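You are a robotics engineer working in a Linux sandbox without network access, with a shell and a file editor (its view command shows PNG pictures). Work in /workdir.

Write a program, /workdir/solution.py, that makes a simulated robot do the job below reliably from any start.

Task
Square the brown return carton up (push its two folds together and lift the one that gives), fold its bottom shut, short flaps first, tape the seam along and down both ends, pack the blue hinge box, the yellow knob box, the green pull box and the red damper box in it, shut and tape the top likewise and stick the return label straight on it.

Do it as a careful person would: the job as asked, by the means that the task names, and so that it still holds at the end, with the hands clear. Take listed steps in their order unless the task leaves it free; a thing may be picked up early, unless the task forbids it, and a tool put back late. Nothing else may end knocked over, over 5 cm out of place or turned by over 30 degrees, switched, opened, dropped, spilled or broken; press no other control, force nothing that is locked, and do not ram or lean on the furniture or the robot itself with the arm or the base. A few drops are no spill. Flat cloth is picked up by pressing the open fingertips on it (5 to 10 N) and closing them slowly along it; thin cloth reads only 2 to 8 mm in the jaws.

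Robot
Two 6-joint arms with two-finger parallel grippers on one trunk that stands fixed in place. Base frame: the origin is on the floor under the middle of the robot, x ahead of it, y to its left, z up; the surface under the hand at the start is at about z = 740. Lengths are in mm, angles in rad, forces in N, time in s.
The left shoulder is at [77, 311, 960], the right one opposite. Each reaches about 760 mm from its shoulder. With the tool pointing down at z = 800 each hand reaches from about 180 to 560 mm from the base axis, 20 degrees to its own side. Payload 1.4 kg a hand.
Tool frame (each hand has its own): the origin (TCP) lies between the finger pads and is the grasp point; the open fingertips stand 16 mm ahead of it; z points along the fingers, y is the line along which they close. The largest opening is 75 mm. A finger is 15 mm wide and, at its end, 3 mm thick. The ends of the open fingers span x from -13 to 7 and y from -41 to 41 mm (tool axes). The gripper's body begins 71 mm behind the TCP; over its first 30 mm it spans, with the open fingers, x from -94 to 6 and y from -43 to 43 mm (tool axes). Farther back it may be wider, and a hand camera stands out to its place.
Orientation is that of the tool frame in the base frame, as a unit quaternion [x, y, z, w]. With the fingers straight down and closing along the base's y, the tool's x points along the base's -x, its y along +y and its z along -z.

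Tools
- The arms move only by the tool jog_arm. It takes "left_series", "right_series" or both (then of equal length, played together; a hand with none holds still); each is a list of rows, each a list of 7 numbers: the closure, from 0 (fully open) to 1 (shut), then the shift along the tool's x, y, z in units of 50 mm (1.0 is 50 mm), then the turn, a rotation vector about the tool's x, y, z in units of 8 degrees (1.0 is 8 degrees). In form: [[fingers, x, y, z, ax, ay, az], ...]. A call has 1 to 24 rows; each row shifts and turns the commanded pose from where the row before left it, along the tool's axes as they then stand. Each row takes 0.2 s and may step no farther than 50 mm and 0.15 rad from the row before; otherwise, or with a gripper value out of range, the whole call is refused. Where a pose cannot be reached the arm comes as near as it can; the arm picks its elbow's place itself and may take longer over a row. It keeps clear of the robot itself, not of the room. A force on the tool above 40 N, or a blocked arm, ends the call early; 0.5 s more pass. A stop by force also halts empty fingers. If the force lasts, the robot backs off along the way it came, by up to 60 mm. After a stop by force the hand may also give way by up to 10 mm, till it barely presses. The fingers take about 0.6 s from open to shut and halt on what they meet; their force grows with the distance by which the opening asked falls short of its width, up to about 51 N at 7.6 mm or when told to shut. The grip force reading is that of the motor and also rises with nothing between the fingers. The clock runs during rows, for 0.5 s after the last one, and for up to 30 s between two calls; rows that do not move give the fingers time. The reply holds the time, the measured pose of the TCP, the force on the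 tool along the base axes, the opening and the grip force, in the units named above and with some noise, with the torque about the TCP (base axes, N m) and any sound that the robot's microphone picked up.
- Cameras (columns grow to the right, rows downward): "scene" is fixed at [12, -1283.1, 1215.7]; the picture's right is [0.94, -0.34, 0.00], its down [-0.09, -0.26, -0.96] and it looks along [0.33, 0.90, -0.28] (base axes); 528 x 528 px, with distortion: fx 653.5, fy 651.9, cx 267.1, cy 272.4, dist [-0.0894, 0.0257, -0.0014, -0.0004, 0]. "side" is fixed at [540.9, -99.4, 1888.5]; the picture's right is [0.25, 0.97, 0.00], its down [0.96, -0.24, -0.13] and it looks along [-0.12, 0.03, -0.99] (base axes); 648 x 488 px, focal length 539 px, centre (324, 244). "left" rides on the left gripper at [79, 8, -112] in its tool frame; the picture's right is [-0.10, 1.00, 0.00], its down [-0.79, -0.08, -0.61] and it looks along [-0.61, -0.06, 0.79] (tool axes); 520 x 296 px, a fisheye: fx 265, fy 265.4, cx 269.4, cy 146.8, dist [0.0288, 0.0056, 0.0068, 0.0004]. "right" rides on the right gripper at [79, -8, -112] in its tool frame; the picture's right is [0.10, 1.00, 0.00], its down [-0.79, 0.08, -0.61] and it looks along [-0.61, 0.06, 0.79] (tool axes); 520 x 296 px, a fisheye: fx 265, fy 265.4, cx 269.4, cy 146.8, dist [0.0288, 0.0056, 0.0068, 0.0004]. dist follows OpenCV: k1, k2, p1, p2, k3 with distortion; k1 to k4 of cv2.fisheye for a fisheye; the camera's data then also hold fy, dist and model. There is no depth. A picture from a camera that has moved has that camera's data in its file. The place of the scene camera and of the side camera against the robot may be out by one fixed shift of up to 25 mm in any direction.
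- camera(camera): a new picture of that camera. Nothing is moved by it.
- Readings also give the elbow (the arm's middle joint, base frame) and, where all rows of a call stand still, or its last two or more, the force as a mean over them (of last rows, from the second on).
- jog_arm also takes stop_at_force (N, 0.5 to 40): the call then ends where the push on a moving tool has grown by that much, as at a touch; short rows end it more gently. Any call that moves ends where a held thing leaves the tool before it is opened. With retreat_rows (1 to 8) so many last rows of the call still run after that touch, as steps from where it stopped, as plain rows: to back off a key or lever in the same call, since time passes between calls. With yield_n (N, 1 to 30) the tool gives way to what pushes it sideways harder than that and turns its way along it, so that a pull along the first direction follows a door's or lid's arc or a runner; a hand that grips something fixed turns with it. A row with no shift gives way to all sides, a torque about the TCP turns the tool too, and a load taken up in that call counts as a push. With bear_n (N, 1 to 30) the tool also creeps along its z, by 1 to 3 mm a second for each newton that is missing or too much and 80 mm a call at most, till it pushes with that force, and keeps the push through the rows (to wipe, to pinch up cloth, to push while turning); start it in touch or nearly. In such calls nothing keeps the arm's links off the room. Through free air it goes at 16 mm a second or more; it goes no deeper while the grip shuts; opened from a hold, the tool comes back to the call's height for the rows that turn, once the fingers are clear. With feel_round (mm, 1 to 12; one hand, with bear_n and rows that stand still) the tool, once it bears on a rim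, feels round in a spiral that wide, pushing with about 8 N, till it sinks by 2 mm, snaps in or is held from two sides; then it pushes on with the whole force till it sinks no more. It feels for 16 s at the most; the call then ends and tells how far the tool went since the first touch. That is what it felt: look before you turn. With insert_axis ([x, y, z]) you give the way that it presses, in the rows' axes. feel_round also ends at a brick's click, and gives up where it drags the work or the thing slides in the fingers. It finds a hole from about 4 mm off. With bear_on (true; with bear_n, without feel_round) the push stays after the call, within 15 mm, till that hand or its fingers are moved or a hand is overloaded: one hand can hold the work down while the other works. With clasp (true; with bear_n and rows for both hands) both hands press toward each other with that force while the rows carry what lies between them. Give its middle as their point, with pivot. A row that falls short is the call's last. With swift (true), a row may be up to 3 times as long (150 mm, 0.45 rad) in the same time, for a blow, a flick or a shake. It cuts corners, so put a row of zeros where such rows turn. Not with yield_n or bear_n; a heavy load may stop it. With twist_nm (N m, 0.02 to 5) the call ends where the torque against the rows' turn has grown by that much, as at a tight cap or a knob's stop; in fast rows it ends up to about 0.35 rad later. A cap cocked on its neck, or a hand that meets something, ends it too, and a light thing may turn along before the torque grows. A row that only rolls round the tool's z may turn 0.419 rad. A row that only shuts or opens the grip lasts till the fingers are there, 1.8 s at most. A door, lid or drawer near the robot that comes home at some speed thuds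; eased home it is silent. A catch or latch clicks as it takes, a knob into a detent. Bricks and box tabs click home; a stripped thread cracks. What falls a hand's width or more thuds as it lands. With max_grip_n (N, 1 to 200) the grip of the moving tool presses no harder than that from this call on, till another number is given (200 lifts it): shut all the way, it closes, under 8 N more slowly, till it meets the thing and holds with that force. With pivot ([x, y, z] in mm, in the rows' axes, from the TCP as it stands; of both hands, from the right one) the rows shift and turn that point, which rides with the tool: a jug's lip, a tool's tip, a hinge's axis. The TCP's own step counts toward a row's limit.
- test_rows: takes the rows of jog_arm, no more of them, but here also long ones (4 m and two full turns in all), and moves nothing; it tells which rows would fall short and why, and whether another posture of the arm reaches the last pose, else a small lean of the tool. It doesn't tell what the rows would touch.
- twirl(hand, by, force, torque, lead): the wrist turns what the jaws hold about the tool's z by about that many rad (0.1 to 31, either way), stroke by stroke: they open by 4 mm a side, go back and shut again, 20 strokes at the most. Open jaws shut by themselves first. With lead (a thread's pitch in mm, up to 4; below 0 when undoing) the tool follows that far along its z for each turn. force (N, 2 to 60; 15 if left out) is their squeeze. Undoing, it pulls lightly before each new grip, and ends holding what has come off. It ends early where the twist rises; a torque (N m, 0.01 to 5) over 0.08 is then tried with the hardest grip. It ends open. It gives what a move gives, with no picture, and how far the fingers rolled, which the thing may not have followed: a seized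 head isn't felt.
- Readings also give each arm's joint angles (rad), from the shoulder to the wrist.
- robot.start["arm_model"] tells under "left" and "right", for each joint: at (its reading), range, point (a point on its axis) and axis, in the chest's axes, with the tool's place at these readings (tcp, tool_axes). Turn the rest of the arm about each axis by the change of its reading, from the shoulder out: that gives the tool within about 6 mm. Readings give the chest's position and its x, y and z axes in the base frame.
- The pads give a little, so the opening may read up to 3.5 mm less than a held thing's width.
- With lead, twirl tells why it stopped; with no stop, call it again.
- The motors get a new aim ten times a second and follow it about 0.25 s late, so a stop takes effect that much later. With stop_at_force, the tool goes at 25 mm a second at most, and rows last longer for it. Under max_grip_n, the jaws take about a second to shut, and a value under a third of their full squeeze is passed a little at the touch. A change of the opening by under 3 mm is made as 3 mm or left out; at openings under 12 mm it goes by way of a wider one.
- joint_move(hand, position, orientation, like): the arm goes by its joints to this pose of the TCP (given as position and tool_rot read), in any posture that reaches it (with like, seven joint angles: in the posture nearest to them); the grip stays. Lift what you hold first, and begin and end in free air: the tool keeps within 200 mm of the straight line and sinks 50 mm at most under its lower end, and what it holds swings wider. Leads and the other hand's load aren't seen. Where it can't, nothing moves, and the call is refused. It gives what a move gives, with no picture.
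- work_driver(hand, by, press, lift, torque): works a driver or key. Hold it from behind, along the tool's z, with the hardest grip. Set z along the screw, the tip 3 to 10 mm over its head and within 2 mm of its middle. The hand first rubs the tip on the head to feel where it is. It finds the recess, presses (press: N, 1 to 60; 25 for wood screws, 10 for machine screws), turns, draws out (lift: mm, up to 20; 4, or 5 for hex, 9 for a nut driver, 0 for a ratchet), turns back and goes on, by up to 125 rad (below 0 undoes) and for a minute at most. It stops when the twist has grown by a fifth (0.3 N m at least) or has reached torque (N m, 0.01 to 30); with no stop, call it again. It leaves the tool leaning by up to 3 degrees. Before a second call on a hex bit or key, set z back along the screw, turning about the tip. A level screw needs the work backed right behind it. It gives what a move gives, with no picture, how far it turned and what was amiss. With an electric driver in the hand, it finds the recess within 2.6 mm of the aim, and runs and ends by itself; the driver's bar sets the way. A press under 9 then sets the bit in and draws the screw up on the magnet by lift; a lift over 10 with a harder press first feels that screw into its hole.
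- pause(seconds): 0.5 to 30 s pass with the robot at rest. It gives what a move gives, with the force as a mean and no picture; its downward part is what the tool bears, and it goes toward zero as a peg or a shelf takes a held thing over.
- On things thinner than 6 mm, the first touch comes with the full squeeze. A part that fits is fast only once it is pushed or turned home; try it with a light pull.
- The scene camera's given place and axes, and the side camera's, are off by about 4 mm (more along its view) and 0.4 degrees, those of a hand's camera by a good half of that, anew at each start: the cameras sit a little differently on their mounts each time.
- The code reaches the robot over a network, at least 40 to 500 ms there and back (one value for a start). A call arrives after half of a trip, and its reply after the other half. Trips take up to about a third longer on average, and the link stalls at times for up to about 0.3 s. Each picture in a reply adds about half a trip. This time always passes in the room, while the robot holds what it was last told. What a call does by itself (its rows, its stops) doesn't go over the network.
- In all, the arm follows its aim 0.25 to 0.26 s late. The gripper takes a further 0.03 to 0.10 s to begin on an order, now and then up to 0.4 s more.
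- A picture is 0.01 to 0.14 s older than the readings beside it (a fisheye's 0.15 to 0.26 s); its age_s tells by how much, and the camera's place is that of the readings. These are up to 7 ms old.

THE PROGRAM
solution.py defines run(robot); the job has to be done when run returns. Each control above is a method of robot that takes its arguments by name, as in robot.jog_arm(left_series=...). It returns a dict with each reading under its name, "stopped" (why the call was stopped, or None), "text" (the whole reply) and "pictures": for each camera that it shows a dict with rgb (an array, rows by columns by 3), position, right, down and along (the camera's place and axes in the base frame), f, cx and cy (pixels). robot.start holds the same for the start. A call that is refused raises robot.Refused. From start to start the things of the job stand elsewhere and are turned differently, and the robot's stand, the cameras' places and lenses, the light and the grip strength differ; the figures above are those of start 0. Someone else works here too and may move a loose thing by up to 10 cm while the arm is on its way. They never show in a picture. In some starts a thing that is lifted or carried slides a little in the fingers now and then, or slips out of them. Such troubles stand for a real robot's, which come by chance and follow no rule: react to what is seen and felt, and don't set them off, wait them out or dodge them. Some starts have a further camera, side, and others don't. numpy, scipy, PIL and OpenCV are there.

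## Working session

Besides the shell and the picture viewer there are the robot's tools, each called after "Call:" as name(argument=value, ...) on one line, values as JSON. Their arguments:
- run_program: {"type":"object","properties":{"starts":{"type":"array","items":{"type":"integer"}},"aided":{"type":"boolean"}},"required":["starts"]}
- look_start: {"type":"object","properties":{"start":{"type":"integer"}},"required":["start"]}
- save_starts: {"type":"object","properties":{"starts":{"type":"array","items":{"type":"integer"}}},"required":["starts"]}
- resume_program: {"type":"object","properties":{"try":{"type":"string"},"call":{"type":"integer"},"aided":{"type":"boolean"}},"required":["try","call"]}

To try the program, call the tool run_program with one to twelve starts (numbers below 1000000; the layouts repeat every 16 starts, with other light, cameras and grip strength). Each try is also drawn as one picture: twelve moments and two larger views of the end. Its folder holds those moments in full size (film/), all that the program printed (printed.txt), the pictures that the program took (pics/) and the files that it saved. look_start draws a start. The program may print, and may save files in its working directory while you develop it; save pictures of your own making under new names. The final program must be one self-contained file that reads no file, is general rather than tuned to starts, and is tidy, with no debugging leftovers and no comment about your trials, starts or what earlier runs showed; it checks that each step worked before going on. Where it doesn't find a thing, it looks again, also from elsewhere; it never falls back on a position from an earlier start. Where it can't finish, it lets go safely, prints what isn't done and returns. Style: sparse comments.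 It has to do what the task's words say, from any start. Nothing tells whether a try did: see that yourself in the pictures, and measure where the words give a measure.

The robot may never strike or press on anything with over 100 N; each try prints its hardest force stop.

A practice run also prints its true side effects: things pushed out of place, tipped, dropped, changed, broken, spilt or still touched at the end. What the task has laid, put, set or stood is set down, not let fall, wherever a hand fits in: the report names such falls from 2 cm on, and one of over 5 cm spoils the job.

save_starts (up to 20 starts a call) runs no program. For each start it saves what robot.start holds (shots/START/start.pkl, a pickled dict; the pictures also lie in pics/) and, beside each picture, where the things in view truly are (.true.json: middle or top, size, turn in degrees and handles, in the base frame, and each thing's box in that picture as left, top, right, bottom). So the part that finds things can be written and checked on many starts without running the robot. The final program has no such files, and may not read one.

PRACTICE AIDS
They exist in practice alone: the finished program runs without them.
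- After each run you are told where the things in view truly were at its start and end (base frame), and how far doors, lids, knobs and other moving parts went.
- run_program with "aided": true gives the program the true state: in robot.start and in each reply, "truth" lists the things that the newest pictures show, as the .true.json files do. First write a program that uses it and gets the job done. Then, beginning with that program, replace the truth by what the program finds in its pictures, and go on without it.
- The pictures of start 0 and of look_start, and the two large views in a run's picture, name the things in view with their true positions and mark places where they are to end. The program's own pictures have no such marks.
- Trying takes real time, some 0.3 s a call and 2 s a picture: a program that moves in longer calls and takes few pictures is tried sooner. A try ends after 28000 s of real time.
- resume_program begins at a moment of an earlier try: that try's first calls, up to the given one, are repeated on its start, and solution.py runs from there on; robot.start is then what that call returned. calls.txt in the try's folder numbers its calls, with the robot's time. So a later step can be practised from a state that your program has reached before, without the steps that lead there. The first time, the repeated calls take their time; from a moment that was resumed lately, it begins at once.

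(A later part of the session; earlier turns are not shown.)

```bash
cd /workdir; cat src/i_tape.py src/j_pack.py
```

```text
    # the tape gun

    def take_gun(self, grip):
        right = self.right
        self.travel(right, grip.on(self.find('gun', right)).by(80 * Z), .2)
        gun = self.check_stayed('gun', right)
        aim = grip.on(gun)
        self.go(right, aim, step=15)
        self.settle(right)
        self.grip(right, 1)
        self.st('gun', right)
        if abs(right.opening - 22) > 5:
            raise Miss('the gun was missed')
        hub = self.hub()
        right.hold(*grip.load)
        self.put_back = partial(self.lay_gun, grip, gun)
        del self.room['gun']
        self.go(right, aim.by(90 * Z), step=12)
        return hub

    def hub(self):
        """Where the right camera sees the red hub of the held gun."""
        tone = self.look(self.right).tone[:100]
        return tone[..., 1] - tone[..., 2] > .4

    def lay_gun(self, grip, gun):
        right = self.right
        aim = grip.on(gun)
        self.travel(right, aim.by(70 * Z), pace=.7)
        self.go(right, aim.by(12 * Z), step=20)
        self.go(right, aim.by(-2 * Z), step=4)
        right.hold()
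        self.go(right, aim)
        self.grip(right, .2)
        self.go(right, aim.by(80 * Z), step=25)
        self.enter('gun', gun)

    def move_gun(self, gun):
        def work():
            self.take_gun(self.carry_grip)
            self.lay_gun(self.carry_grip, gun)
        self.handle(self.right, 'gun', work)

    def gun_room(self, gun, keep=()):
        """How freely the gun would lie there."""
        balls = gun(GUN_BALLS[:, :3])
        return min(min((distance(balls, b) - GUN_BALLS[:, 3]).min() for b in [*self.blocks('gun'), *keep]),
                   (self.inside_table(balls) + (30, 20, 10, 0, -10, -40, 0, 30, 60)).min())

    def park_gun(self):
        """Lays the gun down turned, clear of the work, so that it can be taken with the camera toward its nose."""
        right = self.right
        self.gun_home = self.gun_home or self.places['gun']
        self.carry_grip = grip = choose([GunGrip(-66, lean, False) for lean in (10, 20, 30)], lambda g: self.ease(
            right, [g.on(self.gun_home).by(z * Z) for z in (0, 90)], .2, ['gun'], tips=False), 12, -10, 'to take the gun')
        self.tape_spot = choose(TAPE_SPOTS, lambda spot: distance(spot(0, -END - 20, 60), self.room['feeder'][0]), 45, 0, 'to tape')
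        keep = [self.tape_spot.block((-105, -135, 0), (150, 260, 200))]

        def rate(gun):
            room = self.gun_room(gun, keep)
            aims = [g.on(gun).by(z * Z) for g in (grip, TAPING) for z in (0, 90)]
            return room - 100 if room < 0 else min(room, self.ease(right, aims, .2, ['gun', 'table']))

        spots = sorted(product(range(200, 560, 10), range(-640, -200, 20), (*range(-140, -20, 10), *range(40, 130, 10))),
                       key=lambda s: norm(vec(*s) - (330, -400, -80)))
        self.gun_park = choose((place(x, y, GUN_HEIGHT, yaw) for x, y, yaw in spots), rate, 18, 2, 'to lay the gun aside')
        self.note('park', self.gun_park.p, self.gun_park.yaw)
        self.move_gun(self.gun_park)

    def roll(self, top, *rows, hold=None):
        """Rolls through rows of y, z, steepness, facing and force; the left hand may hold against it."""
        paths = {self.right: [TAPING.rolling(top, *row) for row in ramp(*rows, step=(9, 7, 3, 30, 2.5))]}
        if hold:
            paths[self.left] = [hold.push(hold.force - .5 * aim.force) for aim in paths[self.right]]
        self.follow(paths, free=True)
        self.note('roller', I(top.local(self.right.pose(TAPING.roller))), rows[-1], self.right.pull, self.left.pull)

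    def start_tape(self, height):
        """Holds the flaps shut and tapes up the right end and onto the seam."""
        left, right = self.arms
        self.stand_at(self.tape_spot, height)
        rim = self.rim(height)

        def raise_gun():
            hub = self.take_gun(TAPING)
            self.travel(right, TAPING.rolling(rim, -220, 200 - height, 70), pace=.7)
            change = (hub ^ self.hub()).sum() / (hub.sum() + 1)
            self.note('hub', hub.sum(), round(change, 2))
            if change > .3:
                self.put_back()
                raise Miss('the gun slid in the fingers')

        self.handle(right, 'gun', raise_gun)

        def flatten(z, force=0):
            return Aim(rim(0, 10, z), rim.R @ down(-90, 45), vec(4, 0, 16), -force * Z)

        self.travel(left, flatten(80), .25)
        self.go(left, flatten(40), flatten(25, 8), step=8)
        left.closure = .5
        self.go(left, flatten(CARD, 14), flatten(CARD, 18), step=6)
        self.st('flattened', left); self.tell('red tape gun')
        if self.miss(left)[2] < -14:
            self.go(left, flatten(CARD), flatten(80), step=10)
            self.put_back()
            self.fold_long(height)
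            raise Trouble('the flaps do not go down')
        self.carton_stands(self.carton, height, CARD)
        top = Place(rim(0, 0, CARD), rim.R)
        self.travel(right, TAPING.rolling(top, -END - 25, -LEG + 30, 80), pace=.7)
        return top

    def first_leg(self, top):
        self.roll(top, (-END - 25, -LEG + 30, 80, -90, 0), (-END - 10, -LEG, 80, -90, 0), (-END - 3, -LEG, 80, -90, 0),
                  (-END, -LEG, 80, -90, 6.5), (-END, -12, 80, -90, 6.5), (-END, -4, 80, -90, 1), (-END, 16, 80, -90, 0),
                  (-HALF_L + 12, 16, 78, 0, 0), (-HALF_L + 12, 13, 78, 0, 0), (-HALF_L + 12, 12, 78, 0, 12), (-75, 12, 70, 0, 12))

    def tape_seam(self, top):
        left = self.left
        self.go(left, left.aim.push(NONE), left.aim.push(NONE).by(top.R @ vec(0, 60, 40)))
        self.travel(left, ALOFT, 1)
        self.roll(top, (-75, 12, 70, 0, 12), (20, 12, 55, 0, 11), (HALF_L - 8, 12, 30, 0, 10), (HALF_L - 5, 12, 28, 0, 0),
                  (END, 14, 20, 45, 0), (END + 5, 0, 15, 90, 0))

    def end_tape(self, top):
        """Tapes down the left end while the left hand holds the carton, and cuts."""
        left, right = self.arms

        def way(steep):
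            return [TAPING.rolling(top, END, z, steep) for z in (-10, -LEG)]

        low = choose(range(0, 26, 5), lambda steep: self.ease(right, way(steep), skip=['carton']), 8, -8, 'to end the tape')
        self.roll(top, (END + 5, 0, 15, 90, 0), (END + 5, -10, low, 90, 0))
        holds = [Aim(top(x, y, 0), down(yaw, lean, side), vec(3, 0, 16)) for y, yaw, lean, side, x in product(
            (20, -20), (-10, -40), (45, 35, 55), (0, -20), (0, 40))]
        hold = choose(holds, lambda a: min(3 * left.reach(a, a.by(30 * Z)), self.gaps(
            left, left.joints(a.by(-30 * Z)), 1, ['carton'], way(low)).min()), 50, 25, 'to hold the carton')
        self.note('hold', top.local(hold.point), I(hold.R[:, 2] * 100))
        self.travel(left, hold.by(35 * Z))
        self.go(left, hold.by(3 * Z), step=12)
        self.follow({left: [hold.push(-force * Z) for force in (3, 7, 11, 11)]}, free=True)
        self.st('hold', left); self.tell('red tape gun'); self.call('camera', camera='scene')
        self.roll(top, (END + 5, -10, low, 90, 0), (END, -10, low, 90, 1), (END, -12, low, 90, 7),
                  (END, -LEG, low, 90, 7), (END, -LEG, low, 90, 0), hold=hold.push(-11 * Z))
        self.st('hold', left); self.tell('red tape gun'); self.call('camera', camera='scene')
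        self.go(left, hold, hold.by(35 * Z))
        self.travel(left, ALOFT)

    def cut_tape(self, top):
        self.go(self.right, TAPING.rolling(top, END + 6, -LEG, 30), TAPING.rolling(top, END + 25, -LEG + 10, 55),
                TAPING.rolling(top, END + 90, 30, 55), step=15, swing=5)

    def tape(self, height):
        top = self.start_tape(height)
        self.first_leg(top)
        self.tape_seam(top)
        self.end_tape(top)
        self.cut_tape(top)
        self.handle(self.right, 'gun', lambda: 'gun' in self.room or self.lay_gun(TAPING, self.gun_park))
        self.find_carton(Stance(height, *SHUT))

    def return_gun(self):
        self.move_gun(self.gun_home)

    # packing

    def box_grips(self, name, box):
        """Ways to grip the box across its width, the plainest first, each as the tool's place in the box's frame."""
        length, width, height = BOXES[name]
        options = sorted(product((0, 10, 20, 30, 40, 48), (0, -8, 8), (0, .5)), key=lambda option: np.abs(option) @ (1, 4, 15))
        for (lean, side, off), flip in product(options, (0, 180)):
            R = turn(Z, flip)
            tip = R @ vec(-off * (length / 2 - 18), 0, max(height / 2 - 20, 9 + abs(side) / 2 - height / 2))
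            yield Aim(box(tip), box.R @ R @ down(0, lean, side), TIP), max(1 - (width + 24) / OPENING, 0), lean == side == off == 0

    def box_room(self, name, box, *skip):
        """How freely the box would lie there."""
        length, width, _ = BOXES[name]
        spine = box(np.outer((-1, 0, 1), X) * (length - width + 10) / 2)
        return min(self.inside_table(spine).min(), *[distance(spine, b).min() for b in self.blocks(name, *skip)]) - width / 2

    def take_box(self, name, box, aim, closure):
        """Grips and lifts the box; tells where it sits in the hand."""
        left, size = self.left, BOXES[name]
        self.travel(left, aim.by(45 * Z).back(10), closure)
        seen = self.check_stayed(name, left)
        box, aim = seen, aim.carried(box, seen)
        self.go(left, aim.by(16 * Z).back(14), step=15)
        self.settle(left)
        self.st('over', left)
        self.go(left, aim, step=10)
        self.st('down', left)
        self.grip(left, 1, 14)
        self.st('box', left)
        if abs(left.opening - size[1]) > 12:
            raise Miss(f'the {name} box was missed')
        hand = left.pose
        held = Place(hand.local(box.p), hand.R.T @ box.R)
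        balls = [(*held(x, 0, 0), size[1] / 2) for x in np.linspace(-1, 1, 4) * (size[0] - size[1] + 10) / 2]
        left.hold(1.2, held.p, balls)
        self.put_back = partial(self.lay_box, name, box, aim)
        del self.room[name]
        self.go(left, aim.by(45 * Z), step=12)
        return held

    def release_box(self, size):
        self.left.hold()
        self.grip(self.left, max(1 - (size[1] + 8) / OPENING, 0))

    def lay_box(self, name, box, aim):
        left = self.left
        self.travel(left, aim.by(40 * Z), pace=.7)
        self.go(left, aim.by(-1 * Z), step=8)
        self.release_box(BOXES[name])
        self.go(left, aim.by(45 * Z).back(10), step=15)
        self.enter(name, box)

    def bring_near(self, name, box, aim, closure):
        """Moves the box to where the hand can take it from straight above."""
        left, size = self.left, BOXES[name]
        tool = Place(box.local(aim.point), box.R.T @ aim.R)

        def grip_at(spot):
            return Aim(spot(tool.p), spot.R @ tool.R, TIP)

        def rate(spot):
            aims = [grip_at(spot), Aim(spot(0, 0, size[2] / 2 - 20), down(heading(-grip_at(spot).R[:, 0])), TIP)]
            room = self.box_room(name, spot) - 12
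            return room - 100 if room < 0 else min(room, self.ease(left, aims, closure, [name, 'table']))

        ahead = 180 * (tool.R[0, 0] > 0)
        spots = [Place(left.base * (1, 1, 0) + turn(Z, a) @ vec(r, 0, box.p[2]), turn(Z, a + ahead))
                 for r, a in product(range(280, 470, 20), range(-40, 80, 5))]
        spot = choose(sorted(spots, key=lambda s: norm(s.p - box.p)), rate, 15, 0, f'to set the {name} box down')
        self.take_box(name, box, aim, closure)
        self.lay_box(name, spot, grip_at(spot))

    def rake(self, name, box):
        """Hooks the fingertips over the box's far edge and draws it nearer."""
        left, size = self.left, BOXES[name]
        bearing = heading(box.p - left.base)
        slant = wrap(box.yaw + 90 - bearing, 180)
        across, toward = turn(Z, bearing + slant) @ X, turn(Z, bearing + slant / 2) @ -X

        def stroke(way, lean, part):
            hook = Aim(box.p + across * (size[1] / 2 + 14) + Z * (size[2] / 2 - 14 / np.tan(rad(lean))),
                       down(bearing + part * slant, lean), vec(7, 0, 16))
            drawn = hook.by(toward * way)._replace(R=down(bearing + part * slant, max(lean - way / 5, 45)))
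            return [hook.by(25 * Z + 25 * toward), hook.by(12 * Z), hook.push(-2 * Z), drawn.push(-2 * Z), drawn.by(40 * Z)]

        def rate(option):
            room = self.box_room(name, Place(box.p + toward * option[0], box.R), 'work')
            return min(room + 5, self.ease(left, stroke(*option), .6, [name, 'work'], tips=False))

        aims = stroke(*choose(product((100, 70, 40), (45, 50, 55, 60, 64), (1, .5, 0)), rate, 3, -6, f'to draw the {name} box nearer'))
        self.note('rake', round(norm(aims[3].point - aims[2].point)), I(aims[0].R[:, 2] * 100))
        self.travel(left, aims[0], .6)
        self.go(left, aims[1], step=10)
        self.settle(left)
        self.go(left, *aims[2:], step=9)

    def put_in(self, name, held, slot):
        left, size = self.left, BOXES[name]
        spot = self.carton
        R = spot.R @ turn(Y, -6 * np.sign(slot[0])) @ turn(X, 1) @ turn(Z, -90 if held.R[0, 0] < 0 else 90) @ held.R.T

        def over(z):
            return left.tipped(Aim(spot(*slot[:2], z + size[2] / 2), R, held.p), np.interp(z, (120, 200), (0, 10)))

        self.travel(left, over(BASE + FLAP + 35), pace=.7)
        self.go(left, over(BASE + FLAP - 20), step=15)
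        self.settle(left)
        self.go(left, over(120), over(slot[2] + 25), step=14)
        self.settle(left)
        self.go(left, over(slot[2] + 1), step=6)
        self.st('in', left); self.tell(name)
        self.release_box(size)
        self.go(left, over(120), step=20)
        self.dump('inside', [self.look(left)], box=name)
        self.go(left, over(BASE + FLAP + 35), step=20)
        self.tell(name)

    def get_ready(self, name):
        """Turns and moves the box until it is out of the way and can be taken from above; gives that grip."""
        left = self.left
        for _ in range(7):
            box = self.find(name, left)
            grip = next((g for g in self.box_grips(name, box) if left.reach(g[0], g[0].by(45 * Z)) > 2
                         and self.ease(left, [g[0]], g[1], [name, 'table', 'work']) > 0), None)
            self.note(name, I(box.p), round(box.yaw), grip and (I(grip[0].R[:, 2] * 100), grip[2]))
            if grip is None:
                self.rake(name, box)
            elif grip[2] and not self.in_the_way(name):
                return box, grip[0], grip[1]
            else:
                self.bring_near(name, box, *grip[:2])
        raise Trouble(f'the {name} box cannot be got hold of')

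    def in_the_way(self, name):
        length, width, _ = BOXES[name]
        spine = self.places[name](np.outer((-1, 0, 1), X) * (length - width + 10) / 2)
        return any(distance(spine, block).min() < width / 2 + 10 for block in self.room.get('work', ()))

    def make_room(self, block, every=False):
        """Takes the boxes out of block, the nearest first."""
        self.rest(self.right)
        self.room['work'] = [block]
        try:
            for name in sorted(BOXES, key=lambda name: norm(self.places[name].p - self.left.base)):
                if every or self.in_the_way(name):
                    self.handle(self.left, name, lambda: self.get_ready(name))
        finally:
            del self.room['work']

    def pack(self, name):
        self.stand_at(PACK_SPOT, BASE, 2.5)
        self.rest(self.right)
        if name in self.room:
            self.handle(self.left, name, lambda: self.put_in(name, self.take_box(name, *self.get_ready(name)), SLOTS[name]))
        self.find_carton(Stance(BASE))
```

```bash
cd /workdir; cat src/k_label.py src/m_work.py; cat dev.py aid.py sol_aid.py mk_final.py lg
```

```text
    # the label

    @staticmethod
    def label_grip(label, slant, pitch=33, y=-42, z=0):
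        return Aim(label(0, y, z), label.R @ turn(X, -pitch) @ turn(Z, 90 + slant) @ frame(X, Y), TIP)

    def peeling(self, label, slant, pitch):
        return [self.label_grip(label, slant, pitch, y, z) for y, z in ((-80, 3), (-42, 3), (-52, 10), (-75, 30), (-100, 95))]

    def laying(self, label, slant):
        return [self.label_grip(label, slant, 33, y, z) for y, z in ((-28, 90), (-15, 70), (-22, 55), (-30, 40), (-36, 22), (-39, 7))]

    @staticmethod
    def label_place(carton):
        return Place(carton(-33, 0, BASE + CARD), carton.R)

    @staticmethod
    def fed_label(feeder):
        return Place(feeder(0, -26, 75), feeder.R)

    def last_stand(self):
        """Slides the shut carton to where it is clear of the gun's place and the label can be laid."""
        right, label, balls = self.right, self.fed_label(self.places['feeder']), self.gun_home(GUN_BALLS[:, :3])
        self.peel = choose(sorted(product(range(-30, 51, 10), (25, 30, 35, 40)), key=lambda grip: abs(grip[0]) + 2 * grip[1]), lambda grip: self.ease(
            right, self.peeling(label, *grip), .6, ['feeder', 'gun', 'carton'], tips=False), 10, -5, 'to take the label')

        def rate(spot):
            block = spot.block((-HALF_W, -HALF_L, 0), (HALF_W, HALF_L, BASE))
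            return min((distance(balls, block) - GUN_BALLS[:, 3]).min() - 35, distance(label.p, block) - 150,
                       self.ease(right, self.laying(self.label_place(spot), self.peel[0]), 1, ['carton', 'gun']))

        spots = [place(430, y, TABLE, yaw) for yaw in (0, -10, -20) for y in range(-20, 161, 20)]
        spot = choose(spots, rate, 12, -20, 'for the carton')
        self.note('last stand', self.peel, I(spot.p), round(spot.yaw))
        self.stand_at(spot, BASE)

    def take_label(self):
        right = self.right
        feeder = self.find('feeder', right)
        label = self.find_label(self.views, self.fed_label(feeder))
        if label is None:
            raise Trouble('there is no label on the feeder')
        slant = self.peel[0]
        pitch = choose(range(25, 46, 5), lambda pitch: self.ease(right, self.peeling(label, slant, pitch), .6, ['feeder'], tips=False),
                       10, -10, 'to take the label')
        aims = self.peeling(label, slant, pitch)
        self.travel(right, aims[0], .6)
        self.check_stayed('feeder', right)
        self.settle(right)
        self.go(right, aims[1], step=10)
        self.grip(right, 1)
        self.go(right, *aims[2:], step=8)
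        hanging = Place(aims[-1].point, label.R @ turn(X, -pitch - 14))
        right.hold(balls=[(*right.pose.local(hanging(x, y, 0)), 20) for x, y in product((-22, 22), (10, 45, 85))])

    def lay_label(self):
        """Holds the label over its place, straightens it by the other hand's camera and lays it on, far end first."""
        left, right = self.arms
        spot, slant = self.label_place(self.carton), self.peel[0]
        self.travel(right, self.laying(spot, slant)[0], pace=.6)
        self.settle(right)
        right.hold()
        self.room['label'] = [spot.block((-45, -50, 0), (45, 60, 105))]
        label = self.find_label(self.circle(left, spot(0, 0, 60), 4, 230, 320, 15), Place(spot(0, 0, 62), spot.R), 42)
        del self.room['label']
        if label is None:
            raise Miss('the label was missed')
        change = turn(Z, wrap(spot.yaw - label.yaw))
        aims = self.laying(Place(spot.p + change @ (spot.p - label.p) * (1, 1, 0), change @ spot.R), slant)
        self.go(right, aims[0], step=4, swing=1)
        self.settle(right)
        self.go(right, *aims[1:], step=6)
        self.tell('return label')
        tack = self.dabs(spot, [15], 1)[0]
        self.travel(left, tack.by(40 * Z), 1)
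        self.go(left, tack.by(8 * Z), step=15)
        self.press(left, tack, 6)
        self.grip(right, .85)
        self.labelled = True
        self.go(right, *[aims[-1].by(spot.R @ vec(0, y, z)) for y, z in ((-23, 3), (-41, 13), (-50, 45))], step=5)
        self.go(left, tack, tack.by(12 * Z), step=8)
        self.tell('return label')

    def dabs(self, label, places, closure):
        """Aims for the left fingertips, side by side, at places along the label."""
        def way(lean):
            return [Aim(label(0, y, 0), label.R @ down(-90, lean), vec(4, 0, 16)) for y in places]

        return way(choose((25, 35, 15, 45), lambda lean: self.ease(self.left, way(lean), closure, ['carton']), 12, -5, 'to press the label'))

    def stick_label(self):
        left, right = self.arms
        if not self.labelled:
            self.handle(right, 'feeder', lambda: (self.take_label(), self.lay_label()))
        self.rest(right)
        spot = self.label_place(self.carton)
        dabs = self.dabs(spot, range(48, -49, -12), .4)
        self.travel(left, dabs[0].by(20 * Z), .4)
        self.go(left, *[aim for dab in dabs for aim in (dab.by(8 * Z), dab, dab.push(-11 * Z), dab, dab.by(8 * Z))], dabs[-1].by(40 * Z))
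        self.find_carton(Stance(BASE, *SHUT))
        spot = self.label_place(self.carton)
        label = self.find_label(self.views, spot)
        self.tell('return label')
        if label is None or abs(wrap(label.yaw - spot.yaw)) > 6:
            raise Trouble('the label does not lie straight')

    # the whole job

    def steps(self):
        """Each step's name, its work and, unless the work checks itself, a test of the result."""
        def closing(end, height):
            return [(f'fold the {end} short flaps', lambda: self.fold_short(height), lambda: self.shorts.min() > 35),
                    (f'fold the {end} long flaps', lambda: self.fold_long(height), lambda: self.longs.min() > 45),
                    (f'tape the {end}', lambda: self.tape(height),
                     lambda: self.stance == Stance(height, *SHUT) and self.tape_shown(height) > .75)]

        return [('find the things', self.survey),
                ('lay the tape gun ready', self.park_gun),
                ('square the carton', lambda: self.handle(self.left, 'carton', self.square),
                 lambda: self.stance and abs(self.shear) < 15),
                ('stand it bottom up', lambda: self.stand_up(LEGS, self.tape_spot), lambda: not self.stance.lying),
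                *closing('bottom', LEGS),
                ('lay the boxes ready', lambda: self.make_room(PACK_SPOT.block((-100, -130, 0), (100, 170, 1)), True)),
                ('tip the carton over', self.tip_over, lambda: self.stance.lying),
                ('stand it on its bottom', lambda: self.stand_up(BASE, PACK_SPOT), lambda: not self.stance.lying),
                *[(f'pack the {name} box', partial(self.pack, name)) for name in BOXES],
                *closing('top', BASE),
                ('slide the carton aside', self.last_stand),
                ('put the tape gun back', self.return_gun),
                ('stick the label on', self.stick_label),
                ('take the hands away', lambda: self.rest(*self.arms))]

    def let_go(self):
        """Sets down what the hands hold and draws them clear."""
        for arm in self.arms:
            with suppress(Trouble):
                if arm.adrift:
                    arm.rebase()
                    self.resync(arm)
                if not arm.weight:
                    arm.hold()
                    self.grip(arm, min(arm.closure, max(1 - (arm.opening + 15) / OPENING, 0)))
                if arm.reach(arm.aim.back(50).by(15 * Z)) > 0:
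                    self.go(arm, arm.aim.back(50).by(15 * Z), step=12)
        for arm in self.arms:
            with suppress(Trouble):
                if arm.weight:
                    self.put_back()
                self.rest(arm)

    def attempt(self, work, done=None):
        for _ in range(4):
            reason = 'the result does not hold'
            try:
                work()
                if done is None:
                    return
            except (Trouble, ValueError, np.linalg.LinAlgError) as trouble:
                self.note('TROUBLE', trouble, [f.name for f in __import__('traceback').extract_tb(trouble.__traceback__)][1:7])
                reason = trouble
                self.let_go()
                if self.stance:
                    self.find_carton(self.stance)
            if done and done():
                return
            self.note('AGAIN', reason)
        raise Trouble(reason)

    def work(self):
        steps = self.steps()
        for i, (_, *step) in enumerate(steps):
            try:
                self.attempt(*step)
            except Trouble as trouble:
                print(f'Stopped: {trouble}. Not done: {", ".join(step[0] for step in steps[i:])}.')
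                self.stance = None
                with suppress(Trouble):
                    if self.gun_home and norm(self.places['gun'].p - self.gun_home.p) > 20:
                        self.attempt(self.return_gun)
                self.let_go()
                return
        print('The carton is packed, taped and labelled.')


def run(robot):
    Job(robot).work()
"""Development harness: logging, checkpoints, truth."""
import sys,pickle,os,glob,time,traceback
sys.path.insert(0,'/workdir')
import prog
from prog import *
np.set_printoptions(precision=1,suppress=True,linewidth=200)
I=lambda v: np.round(v).astype(int)
CAL={12:[-1.1,.14,.6,.95,-1.82,.4, .1,-.1,1.1,1.2,1.3,-4.8]}
STD=[h+'_'+k for h in ('left','right') for k in ('position','tool_rot','wrist_force','torque','opening','gripper_force','joint angles','elbow')]+['stopped','clock','chest position','chest axes','text','pictures','truth','sound']
NAME={'carton':'carton','gun':'red tape gun','feeder':'label feeder','label':'return label','blue':'blue hinge box','yellow':'yellow knob box','green':'green pull box','red':'red damper box'}
def shell_truth(T,h,lying):
    m=(T['carton']['centre']+T['back wall']['centre'])/2; yaw=wrap(T['carton']['yaw']+90,180); c=place(*m[:2],0,yaw)
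    if lying: c=Place(c(-(76-(h-101))/2,0,0),c.R)
    end='bottom' if h==LEGS else 'top'; A=[]
    for side in (FAR,LEFT,NEAR,RIGHT):
        dirn=c.R@turn(Z,side)@X
        if lying: A.append(0); continue
        k=max((k for k in T if k.endswith(end+' flap')),key=lambda k:(T[k]['centre']-m)@dirn); A.append(T[k]['now'])
    o=c.local(T['back wall']['centre'])-c.local(T['carton']['centre']); o=o*np.sign(o[2 if lying else 0])
    return np.r_[c.p[:2],yaw,deg(np.arcsin(np.clip(o[1]/153.5,-1,1))),A]
class Dev:
    n=0; W=place(0,0,0);  quiet=False; clock=0; keep=False
    def say(s,*a):
        with open('log.txt','a') as f: print(*a,file=f)
    def note(s,*a): s.say(f'[{s.n} {s.clock:.0f}s]',*a)
    def call(s,control,**args):
        r=super().call(control,**args); s.n+=1; s.clock=r.get('clock',s.clock); s.take(r)
        if control=='camera' and s.keep:
            c=dict(r['pictures'][args['camera']]); c.update(cam=args['camera'],n=s.n,truth=r.get('truth'))
            pickle.dump(c,open(f'shot_{s.n:04d}_{c["cam"]}.pkl','wb'))
        extra=[f'{k[:70]}: {str(v)[:110]}' for k,v in r.items() if k not in STD and not any(w in k for w in ('allow a turn','taken','mean force','stops so far','stopped in')) and control!='camera']
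        if extra or r.get('stopped'): s.note(r.get('stopped') or '',*extra)
        if r.get('stopped') and 'held thing' not in r['stopped'] or 'thud' in str(r.get('heard')):
            for a in s.arms: a.name in str(r.get("stopped")) and s.note("  at",a.name[0],I(deg(a.q)),'p',I(a.pose.p),'told',I(a.told.p),'sent',I(a.sent.p),'F',I(a.force),'o',round(a.opening))
            if s.T: s.tell()
        return r
    def take(s,r):
        if not hasattr(s,'T'): s.T={}
        for t in r.get('truth') or []:
            t=dict(t)
            for k in ('centre','top','pivot','handles'):
                if k in t: t[k]=s.W(np.array(t[k],float))
            if 'yaw' in t: t['yaw']=round(t['yaw']+s.W.yaw,1)
            s.T[t['name'].replace('brown return ','').replace('carton ','')]=t
    def st(s,tag,*arms):
        for a in arms: s.note(tag,a.name[0],I(a.pose(a.aim.at)),'miss',I(s.miss(a)),I(deg(rotvec(a.aim.R@a.pose.R.T))),'F',I(a.force),'o',round(a.opening))
    def tell(s,*names,cam='scene',tag=''):
        if not s.T: return
        if cam: s.keep=True; s.call('camera',camera=cam); s.keep=False
        c=s.T['carton']; o=f"{tag} carton {I(c['centre'])} yaw {c['yaw']:.0f} tilt {c['tilt']} |"
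        for n,t in sorted(s.T.items()):
            if 'now' in t and n!='back wall' and abs(t['now'])>.9: o+=' '+''.join(w[0] for w in n.split()[:2])+' %.0f'%t['now']
        for n in names:
            n=next((k for k in s.T if k.startswith(n+' ') and k.endswith('box')),n)
            if n in s.T: o+=f" | {n} {I(s.T[n]['centre'])} {s.T[n].get('yaw')} {s.T[n].get('tilt')}"
        s.note(o)
    def save(s,name):
        s.wait(.5); d={k:v for k,v in s.__dict__.items() if k not in ('robot','put_back')}
        pickle.dump(d,open(f'ck_{name}.pkl','wb')); s.note('CHECKPOINT',name)
    def load(s,run,name):
        s.__dict__.update(pickle.load(open(glob.glob(f'/workdir/runs/{run}*/ck_{name}.pkl')[0],'rb')))
        if 'flaps' in s.__dict__ and 'shorts' not in s.__dict__: s.longs,s.shorts=s.flaps[::2],s.flaps[1::2]
    def align(s):
        if not s.T: return
        ns=['carton',*BOXES]; A=np.array([s.places[n].p[:2] for n in ns]); B=np.array([s.T[NAME[n]]['centre'][:2] for n in ns])
        k=norm(A-B,axis=1)<30; A,B=A[k],B[k]
        a,b=A-A.mean(0),B-B.mean(0); th=deg(np.arctan2(np.sum(b[:,0]*a[:,1]-b[:,1]*a[:,0]),np.sum(a*b)))
        s.W=Place(np.r_[A.mean(0),0]-turn(Z,th)@np.r_[B.mean(0),0],turn(Z,th)); T=list(s.T.values()); s.take(dict(truth=T))
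        s.note('survey',I(s.W.p),round(th,1),*[f'{n} {s.err(n,s.places[n])} q{q*100:.0f}' for n,q in zip(LOOKS,s.qualities)])
    def err(s,n,spot):
        t=s.T.get(NAME[n])
        return I(np.r_[(spot.p-t['centre'])[:2],wrap(spot.yaw-t['yaw'],180 if n in BOXES else 360)]) if t else ''
    def report(s,name,views,spot,q):
        s.note('found',name,I(np.r_[spot.p[:2],spot.yaw]),'err',s.err(name.split()[0],spot),f'q{q*100:.0f}'); s.dump(name,views)
    def report_shell(s,views,x,q,h,lying,shorts,longs):
        s.note('shell',I(x),'err',I(x-shell_truth(s.T,h,lying)) if 'back wall' in s.T else '',f'q{q*100:.0f}')
        s.dump('lying' if lying else 'rim',views,height=h,short=shorts[0],long=longs[0],shorts=shorts,longs=longs,x=x,q=q)
    def report_label(s,views,x,q):
        s.note('label',I(x),'err',s.err('label',place(x[0],x[1],0,x[2])),f'q{q*100:.0f}'); s.dump('label',views,x=x)
    def dump(s,name,views,**k):
        for v in views: v.__dict__.pop('tone',None)
        pickle.dump(dict(views=views,T=s.T,room=s.room,places=s.places,table=s.table,carton=getattr(s,'carton',None),**k),open(f'views_{s.n:04d}_{name.replace(" ","_")}.pkl','wb'))
def guard(job,f):
    try: f(job)
    except Exception: job.note(traceback.format_exc()[-900:])
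from dev import *
STEPS='survey parked square stood short long taped cleared tipped open green blue red yellow short2 long2 taped2 freed gun label rest'.split()
class Aid(Dev,Job):
    def work(s,first='survey',last=None):
        for n,(_,*f) in list(zip(STEPS,s.steps()))[STEPS.index(first):STEPS.index(last)+1 if last else None]:
            s.attempt(*f)
            if n=='survey': s.align()
            s.save(n)
import sys; sys.path.insert(0,'/workdir')
from aid import *
def main(b): b.take(b.robot.start); b.work()
def run(robot): guard(Aid(robot),main)
import glob,re,sys,ast
src=''.join(open(f).read() for f in sorted(glob.glob('/workdir/src/[a-y]_*.py')))
dev=re.compile(r"\s*self\.(note|st|tell|dump|report|report_shell|report_label|qualities\.append)\(")
out=[l for l in src.split('\n') if not dev.match(l)]
src='\n'.join(out).replace('self.table, self.places, self.qualities = place(x, y, 0, yaw), {}, []','self.table, self.places = place(x, y, 0, yaw), {}')
src=src.replace("except Miss as miss:","except Miss:").replace("""            spot, quality = self.search(views, name, 3)
            self.enter(name, spot)""","            self.enter(name, self.search(views, name, 3)[0])")
ast.parse(src); assert not re.search(r'\bI\(|scene',src)
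open('/workdir/final.py','w').write(src)
#!/usr/bin/env python3
# lg run from to [grep]
import sys,re,glob
for d in sorted(glob.glob(f'/workdir/runs/{sys.argv[1]}*')):
    L=open(d+'/log.txt').read().split('\n'); a,b=sys.argv[2:4]; g=sys.argv[4] if len(sys.argv)>4 else '.'
    i=next((i for i,l in enumerate(L) if l.endswith('CHECKPOINT '+a)),-1 if a=='-' else None)
    if i is None: continue
    j=next((j for j,l in enumerate(L) if j>i and l.endswith('CHECKPOINT '+b)),len(L)); print('==',d.split('/')[-1])
    for l in L[i+1:j]:
        if l and not l.startswith(' ') and re.search(g,l): print(re.sub(r'\[ ','[',re.sub(r' +',' ',re.sub(r'^\[(\d+) \d+s\]',r'\1',l)))[:150])
```

```bash
cd /workdir; ./lg 088 - zz "roller|hub|found gun|tape \[" | head -150
```

```text
== 088_start32
125 found gun [455 -314 -12] err [-1 2 0] q81
128 found gun hover [457 -318 -12] err [1 -2 0] q77
== 088_start33
125 found gun [569 -192 3] err [0 1 0] q65
128 found gun hover [571 -195 2] err [2 -2 0] q72
362 found gun [350 -403 -80] err [-1 0 -1] q86
365 found gun hover [350 -404 -80] err [0 -1 -1] q83
375 hub 10155 0.02
414 roller [-3 -77 8] (-75, 12, 70, 0, 12) [0.2 0.9 0. ] [0. 0. 0.]
446 roller [0 131 2] (130.5, 0, 15, 90, 0) [0. -0.6 -1. ] [0. 0. 0.]
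451 roller [0 129 -11] (130.5, -10, 0, 90, 0) [0.1 -0.4 -0.8] [0. 0. 0.]
473 roller [2 129 -63] (125.5, -58, 0, 90, 0) [0.3 -0.3 -0.8] [0.3 -2.3 0. ]
505 tape [100 100 100]
1198 found gun [348 -396 -80] err [0 0 1] q88
1201 found gun hover [349 -396 -80] err [0 0 1] q86
1211 hub 9953 0.02
1250 roller [-1 -75 5] (-75, 12, 70, 0, 12) [0.9 1.5 0. ] [0. 0. 0.]
1282 roller [0 128 0] (130.5, 0, 15, 90, 0) [-1.9 0.9 -0.8] [0. 0. 0.]
1286 roller [-1 130 -11] (130.5, -10, 5, 90, 0) [-1.7 1.1 -0.7] [0. 0. 0.]
1308 roller [1 118 -63] (125.5, -58, 5, 90, 0) [-1.7 0.6 -1.2] [3.7 -3.6 0. ]
1340 tape [100 100 100]
1383 found gun [354 -399 -80] err [0 0 0] q79
1386 found gun hover [355 -400 -80] err [2 -1 0] q87
== 088_start37
125 found gun [519 -201 5] err [-1 2 0] q85
128 found gun hover [519 -203 4] err [-1 0 0] q74
342 found gun [295 -264 -80] err [0 0 1] q86
345 found gun hover [297 -269 -80] err [1 -5 0] q78
356 hub 8941 0.06
395 roller [-1 -73 4] (-75, 12, 70, 0, 12) [3.6 0.5 0. ] [0. 0. 0.]
427 roller [1 131 0] (130.5, 0, 15, 90, 0) [0.7 -0.8 -1.1] [0. 0. 0.]
432 roller [-1 129 -10] (130.5, -10, 0, 90, 0) [0.6 -0.1 -0.9] [0. 0. 0.]
454 roller [6 130 -62] (125.5, -58, 0, 90, 0) [1.1 -0.2 -1.2] [-0.2 -2.2 0. ]
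486 tape [100 100 100]
997 found gun [296 -264 -80] err [0 0 0] q85
1000 found gun hover [297 -268 -80] err [2 -4 0] q79
1010 hub 9877 0.7
1031 found gun [290 -273 -79] err [-2 2 0] q86
1034 found gun hover [292 -280 -80] err [1 -5 0] q81
1045 hub 9527 0.04
1084 roller [-4 -73 2] (-75, 12, 70, 0, 12) [5.4 0.3 0. ] [0. 0. 0.]
1116 roller [0 131 0] (130.5, 0, 15, 90, 0) [0.8 -0.9 -1.2] [0. 0. 0.]
1121 roller [-1 130 -10] (130.5, -10, 0, 90, 0) [0.5 -0.5 -0.9] [0. 0. 0.]
1143 roller [5 129 -61] (125.5, -58, 0, 90, 0) [1. -0. -1.3] [3.6 -3.6 0. ]
1175 tape [100 85 100]
1218 found gun [292 -254 -81] err [-1 1 0] q83
1222 found gun hover [293 -253 -80] err [1 1 0] q88
== 088_start38
125 found gun [542 -107 20] err [0 0 0] q82
128 found gun hover [543 -108 19] err [1 -1 0] q82
362 found gun [335 -377 -80] err [0 1 1] q85
365 found gun hover [335 -377 -80] err [0 1 0] q80
376 hub 10212 0.04
415 roller [-1 -76 6] (-75, 12, 70, 0, 12) [2.8 1. 0. ] [0. 0. 0.]
447 roller [2 132 0] (130.5, 0, 15, 90, 0) [0.4 -0.3 -1. ] [0. 0. 0.]
452 roller [-1 129 -9] (130.5, -10, 0, 90, 0) [0.7 -0.3 -0.8] [0. 0. 0.]
474 roller [4 127 -60] (125.5, -58, 0, 90, 0) [0.8 0. -1.1] [0.6 -3.4 0. ]
506 tape [100 100 100]
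1093 found gun [338 -380 -80] err [1 1 0] q86
1096 found gun hover [338 -378 -80] err [1 2 0] q83
1107 hub 9269 0.04
1146 roller [0 -75 7] (-75, 12, 70, 0, 12) [4. 1.1 0. ] [0. 0. 0.]
1178 roller [-1 129 1] (130.5, 0, 15, 90, 0) [0.9 -0.3 -1. ] [0. 0. 0.]
1182 roller [1 130 -8] (130.5, -10, 5, 90, 0) [0.3 0.2 -0.8] [0. 0. 0.]
1204 roller [7 128 -63] (125.5, -58, 5, 90, 0) [1.2 0.2 -0.7] [1.4 -4.1 0. ]
1236 tape [100 100 100]
1279 found gun [338 -383 -80] err [0 1 0] q81
1282 found gun hover [339 -384 -80] err [1 -1 0] q86
== 088_start41
126 found gun [536 -112 13] err [1 1 1] q70
129 found gun hover [537 -114 13] err [2 -1 0] q83
384 found gun [309 -378 -90] err [0 0 0] q88
387 found gun hover [310 -382 -90] err [1 -3 0] q78
397 hub 10384 0.04
436 roller [-25 -115 -31] (-75, 12, 70, 0, 12) [10.8 5.1 0. ] [0. 0. 0.]
468 roller [0 129 0] (130.5, 0, 15, 90, 0) [0.3 -0.5 -0.9] [0. 0. 0.]
473 roller [-1 129 -3] (130.5, -10, 0, 90, 0) [0.4 -0.1 -2. ] [0. 0. 0.]
495 roller [5 118 -26] (125.5, -58, 0, 90, 0) [0.2 0.9 -12. ] [8. -5.4 0. ]
== 088_start42
125 found gun [460 -331 0] err [-2 0 0] q82
128 found gun hover [462 -332 0] err [0 -1 0] q70
361 found gun [299 -401 -99] err [-1 0 0] q86
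364 found gun hover [301 -400 -99] err [1 1 0] q85
374 hub 10742 0.01
413 roller [0 -75 7] (-75, 12, 70, 0, 12) [2.3 0.9 0. ] [0. 0. 0.]
445 roller [-1 130 -3] (130.5, 0, 15, 90, 0) [0.6 -0.6 -1. ] [0. 0. 0.]
450 roller [0 130 -11] (130.5, -10, 0, 90, 0) [0.8 0. -0.7] [0. 0. 0.]
472 roller [2 130 -61] (125.5, -58, 0, 90, 0) [1. -0.3 -1.2] [1.2 -1.5 0. ]
504 tape [100 100 100]
995 found gun [299 -401 -100] err [0 1 0] q71
998 found gun hover [300 -403 -100] err [0 0 0] q84
1008 hub 12120 0.01
1047 roller [-2 -74 5] (-75, 12, 70, 0, 12) [2.5 0.5 0. ] [0. 0. 0.]
1079 roller [-1 130 0] (130.5, 0, 15, 90, 0) [0.8 -0.7 -1.1] [0. 0. 0.]
1084 roller [0 130 -11] (130.5, -10, 0, 90, 0) [0.7 -0.5 -0.9] [0. 0. 0.]
1106 roller [7 129 -60] (125.5, -58, 0, 90, 0) [0.7 -0.1 -0.7] [7.7 -0.8 0. ]
1138 tape [100 100 100]
1181 found gun [300 -401 -100] err [-1 -1 0] q85
1184 found gun hover [300 -399 -100] err [0 1 0] q87
== 088_start46
126 found gun [507 -263 4] err [2 1 0] q80
129 found gun hover [506 -264 3] err [2 0 -1] q80
342 found gun [337 -405 -80] err [2 -1 0] q87
345 found gun hover [339 -403 -80] err [4 1 0] q85
355 hub 11091 0.05
394 roller [0 -75 7] (-75, 12, 70, 0, 12) [1.6 0.8 0. ] [0. 0. 0.]
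426 roller [-1 131 -1] (130.5, 0, 15, 90, 0) [0.5 -0.5 -0.9] [0. 0. 0.]
431 roller [-1 129 -12] (130.5, -10, 0, 90, 0) [0.5 -0.1 -0.5] [0. 0. 0.]
453 roller [7 125 -62] (125.5, -58, 0, 90, 0) [0.7 0.5 -0.9] [1.8 -2.8 0. ]
485 tape [100 100 100]
1021 found gun [340 -415 -79] err [3 0 0] q86
1024 found gun hover [341 -413 -79] err [4 2 0] q86
1047 found gun [319 -509 -90] err [-14 -94 -11] q26
1062 found gun [823 -558 -116] err [490 -144 -38] q14
1090 found gun [1002 -418 -121] err [669 -4 -43] q21
1128 found gun [838 -560 -124] err [505 -145 -45] q23
1143 found gun [962 -277 6] err [628 137 85] q11
1171 found gun [848 -259 -180] err [514 155 -101] q17
1208 found gun [880 -608 -17] err [547 -194 62] q19
1223 found gun [893 -375 96] err [559 39 175] q18
1251 found gun [63 -721 17] err [-270 -307 96] q11
1288 found gun [965 -506 -102] err [631 -92 -23] q16
1303 found gun [957 -552 -89] err [623 -138 -11] q15
1332 found gun [909 -411 -130] err [575 3 -51] q18
== 088_start47
126 found gun [455 -206 10] err [-1 0 0] q66
129 found gun hover [456 -210 9] err [0 -3 0] q67
381 found gun [327 -402 -80] err [-1 -2 0] q81
384 found gun hover [329 -406 -80] err [2 -6 0] q77
438 found gun [359 -393 -77] err [0 -2 0] q82
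442 found gun hover [360 -391 -76] err [1 0 0] q84
460 found gun [374 -394 -77] err [0 -1 0] q75
463 found gun hover [373 -394 -77] err [0 -2 0] q82
481 found gun [387 -397 -77] err [1 -1 0] q85
484 found gun hover [387 -396 -77] err [1 0 0] q83
502 found gun [395 -401 -78] err [1 -1 0] q81
505 found gun hover [394 -401 -79] err [0 -2 -1] q84
523 found gun [408 -408 -80] err [1 -2 0] q75
527 found gun hover [407 -408 -80] err [0 -2 0] q83
545 found gun [406 -413 -82] err [0 -1 -1] q72
549 found gun hover [406 -414 -82] err [0 -1 -1] q82
621 found gun [411 -425 -86] err [0 -2 1] q69
624 found gun hover [412 -428 -86] err [1 -5 0] q78
680 found gun [442 -435 -85] err [1 -1 1] q75
683 found gun hover [442 -433 -86] err [1 1 0] q81
701 found gun [442 -434 -86] err [1 -1 0] q77
704 found gun hover [441 -434 -86] err [0 0 0] q84
```

```bash
cd /workdir; cat t18.py; cat mock.py | head -80; cat ed.py mm
```

```text
from mock import *
class M(Mock):
    verbose=0
    def stand_at(s,*a): pass
for lay in (0,15):
  m=M(lay); m.work('parked','stood'); spot=m.tape_spot; print(I(spot.p),spot.yaw); state=pickle.dumps({k:v for k,v in m.__dict__.items() if k not in('robot','put_back')})
  for h in (LEGS,BASE):
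    for off in [(12,0,0),(12,-15,-4),(12,-15,4),(18,0,0),(-25,0,0),(0,30,0),(0,-30,0),(0,0,7),(0,0,-7)]:
        m.__dict__.update(pickle.loads(state)); m.bad=[]; m.carton_stands(place(*spot(*off[:2],0),spot.yaw+off[2]),h,FLAP)
        try: m.fold_short(h); m.fold_long(h); m.tape(h)
        except Trouble as e: m.bad.append(str(e)[:40])
        if m.bad: print(lay,h,off,[re.sub(r' \[.*?\]','',x) for x in m.bad][:4])
"""Kinematic stand-in: runs the job on believed places, reports reach and collision trouble."""
from aid import *
import inspect,t7
class Mock(Aid):
    t=0; verbose=1
    def __init__(s,lay):
        r=t7.R(); r.start=pickle.load(open('shots/0/start.pkl','rb')); super().__init__(r); s.bad=[]
        fs=[f for f in sorted(glob.glob('runs/*/ck_survey.pkl')) if int(f.split('start')[1].split('/')[0])%16==lay]; f=f'v/ck{lay}.pkl'
        if not fs and not os.path.exists(f):
            arms,V,T,s0=pickle.load(open(f'runs/077_start{lay+16}/survey.pkl','rb'))
            for v in V: v.past_arms=v.free
            s.arms=s.left,s.right=arms; s.room['unseen']=[]; s.take_stock(V); pickle.dump({k:v for k,v in s.__dict__.items() if k!='robot'},open(f,'wb'))
        s.__dict__.update(pickle.load(open(fs[-1] if fs else f,'rb'))); s.T={}
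    def note(s,*a):
        if s.verbose>1 or a[0] in os.environ.get('N','').split(','): print('  ',*a)
    def st(s,*a,**k): pass
    tell=save=dump=look=st
    def check_stayed(s,n,*a): return s.places[n]
    def hub(s): return np.ones(3,bool)
    def take_gun(s,g): s.right.opening=22; return super().take_gun(g)
    def call(s,c,**a): s.t+=a.get('seconds',.3); return {}
    def flag(s,m):
        fr=[f for f in inspect.stack() if f.function not in ('flag','play','move','go','follow','grip','settle','roll','press','travel','route','rest')][0]
        m=f'{fr.function}:{fr.lineno} {m}'
        if m not in s.bad[-3:]: s.bad.append(m); s.verbose and print('  ',m)
    def play(s,paths,**o):
        n=max(map(len,paths.values())); s.t+=.2*n+.8*(n//24+1); worst={}
        for i in range(n):
            for arm,p in paths.items():
                a=arm.aim=p[min(i,len(p)-1)]; arm.aim_q=q=arm.joints(a); arm.told_q=q-arm.error(q); arm.told=Place(*arm.chain(arm.told_q,True)[:2]); arm.sent=arm.told
            for arm in paths:
                q=arm.aim_q; names=[k for k,b in s.room.items() for _ in b]+['shoulder','other']; g=s.gaps(arm,q); g[list(FINGER_ENDS)]+=8
                if len(arm.balls): g[-len(arm.balls):,names.index('table')]+=40
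                vals={'reach':(arm.leeway(q)-1,I(deg(q)))}
                for k in set(names)-{'carton','work',*([s.busy] if hasattr(s,'busy') else [])}: c=g[:,[n_==k for n_ in names]]; vals[k]=(c.min()-{'robot':4,'other':15}.get(k,0),c.min(1).argmin())
                for k,v in vals.items():
                    if v[0]<worst.get((arm.name,k),(-.5,))[0]: worst[arm.name,k]=v
        if worst: s.flag(' '.join(f'{a[0]}/{k} {v[0]:.0f} {v[1]}' for (a,k),v in worst.items()))
    def route(s,arm,goal,skip):
        names=[k for k,b in s.room.items() if k not in skip for _ in b]+['shoulder','other']
        g=s.gaps(arm,np.array([arm.q,goal]),skip=skip)
        for e in (0,1):
            for j,k in enumerate(names):
                if g[e,:,j].min()<0: s.flag(f'travel {arm.name} {("starts","ends")[e]} in {k} {g[e,:,j].min():.0f} ball {g[e,:,j].argmin()}')
        return super().route(arm,goal,skip)
    def find(s,n,*arms): s.busy=n; s.rest(*arms); return s.places[n]
    def drag(s,a,b): super().drag(a,b); m=place(*b[:2],TABLE,b[2]); s.enter('carton',Place(m(-75,0,0),m.R))
    def find_carton(s,st,*o):
        s.rest(*s.arms); s.shear=0; s.stance=st; s.longs,s.shorts=vec(*[st.longs[0]]*2),vec(*[st.shorts[0]]*2); s.views=[]
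        s.carton_lies(s.carton,st.height) if st.lying else s.carton_stands(s.carton,st.height,FLAP*cos(min(st.longs[0],st.shorts[0]))+4)
    def tape_shown(s,h): return 1
    def attempt(s,f,d=None): f()
    def pin_flat(s,f):
        with suppress(Miss): super().pin_flat(f)
    def find_label(s,v,spot,droop=0): return spot
    def pinch_flap(s,*a):
        r=super().pinch_flap(*a); r[0].opening=3; return r
    def take_box(s,n,*a): s.left.opening=BOXES[n][1]; return super().take_box(n,*a)
    def rake(s,n,b):
        super().rake(n,b); s.enter(n,Place(s.left.aim.point*(1,1,0)+b.p*Z-40*unit((b.p-s.left.base)*(1,1,0)),b.R))
if __name__=='__main__':
    for lay in map(int,sys.argv[3:]):
        print('layout',lay); m=Mock(lay); m.verbose=int(os.environ.get('V',1))
        try: m.work(sys.argv[1],sys.argv[2])
        except Trouble as e: print('   TROUBLE',e,[f.name for f in traceback.extract_tb(sys.exc_info()[2])][2:5])
def sub(p,*pairs):
    p='/workdir/'+p; s=open(p).read()
    for a,b in zip(pairs[::2],pairs[1::2]):
        assert s.count(a)==1,(p,a,s.count(a)); s=s.replace(a,b)
    open(p,'w').write(s)
#!/bin/bash
# mm first last layouts...
export OMP_NUM_THREADS=1 OPENBLAS_NUM_THREADS=1; a=$1; b=$2; shift 2; cd /workdir
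echo $@ | tr ' ' '\n' | xargs -P2 -I{} sh -c "timeout 280 python3 mock.py $a $b {} > v/m{} 2>&1"; for l in $@; do cat v/m$l; done | sed 's/  */ /g; s/\[ /[/g'
```

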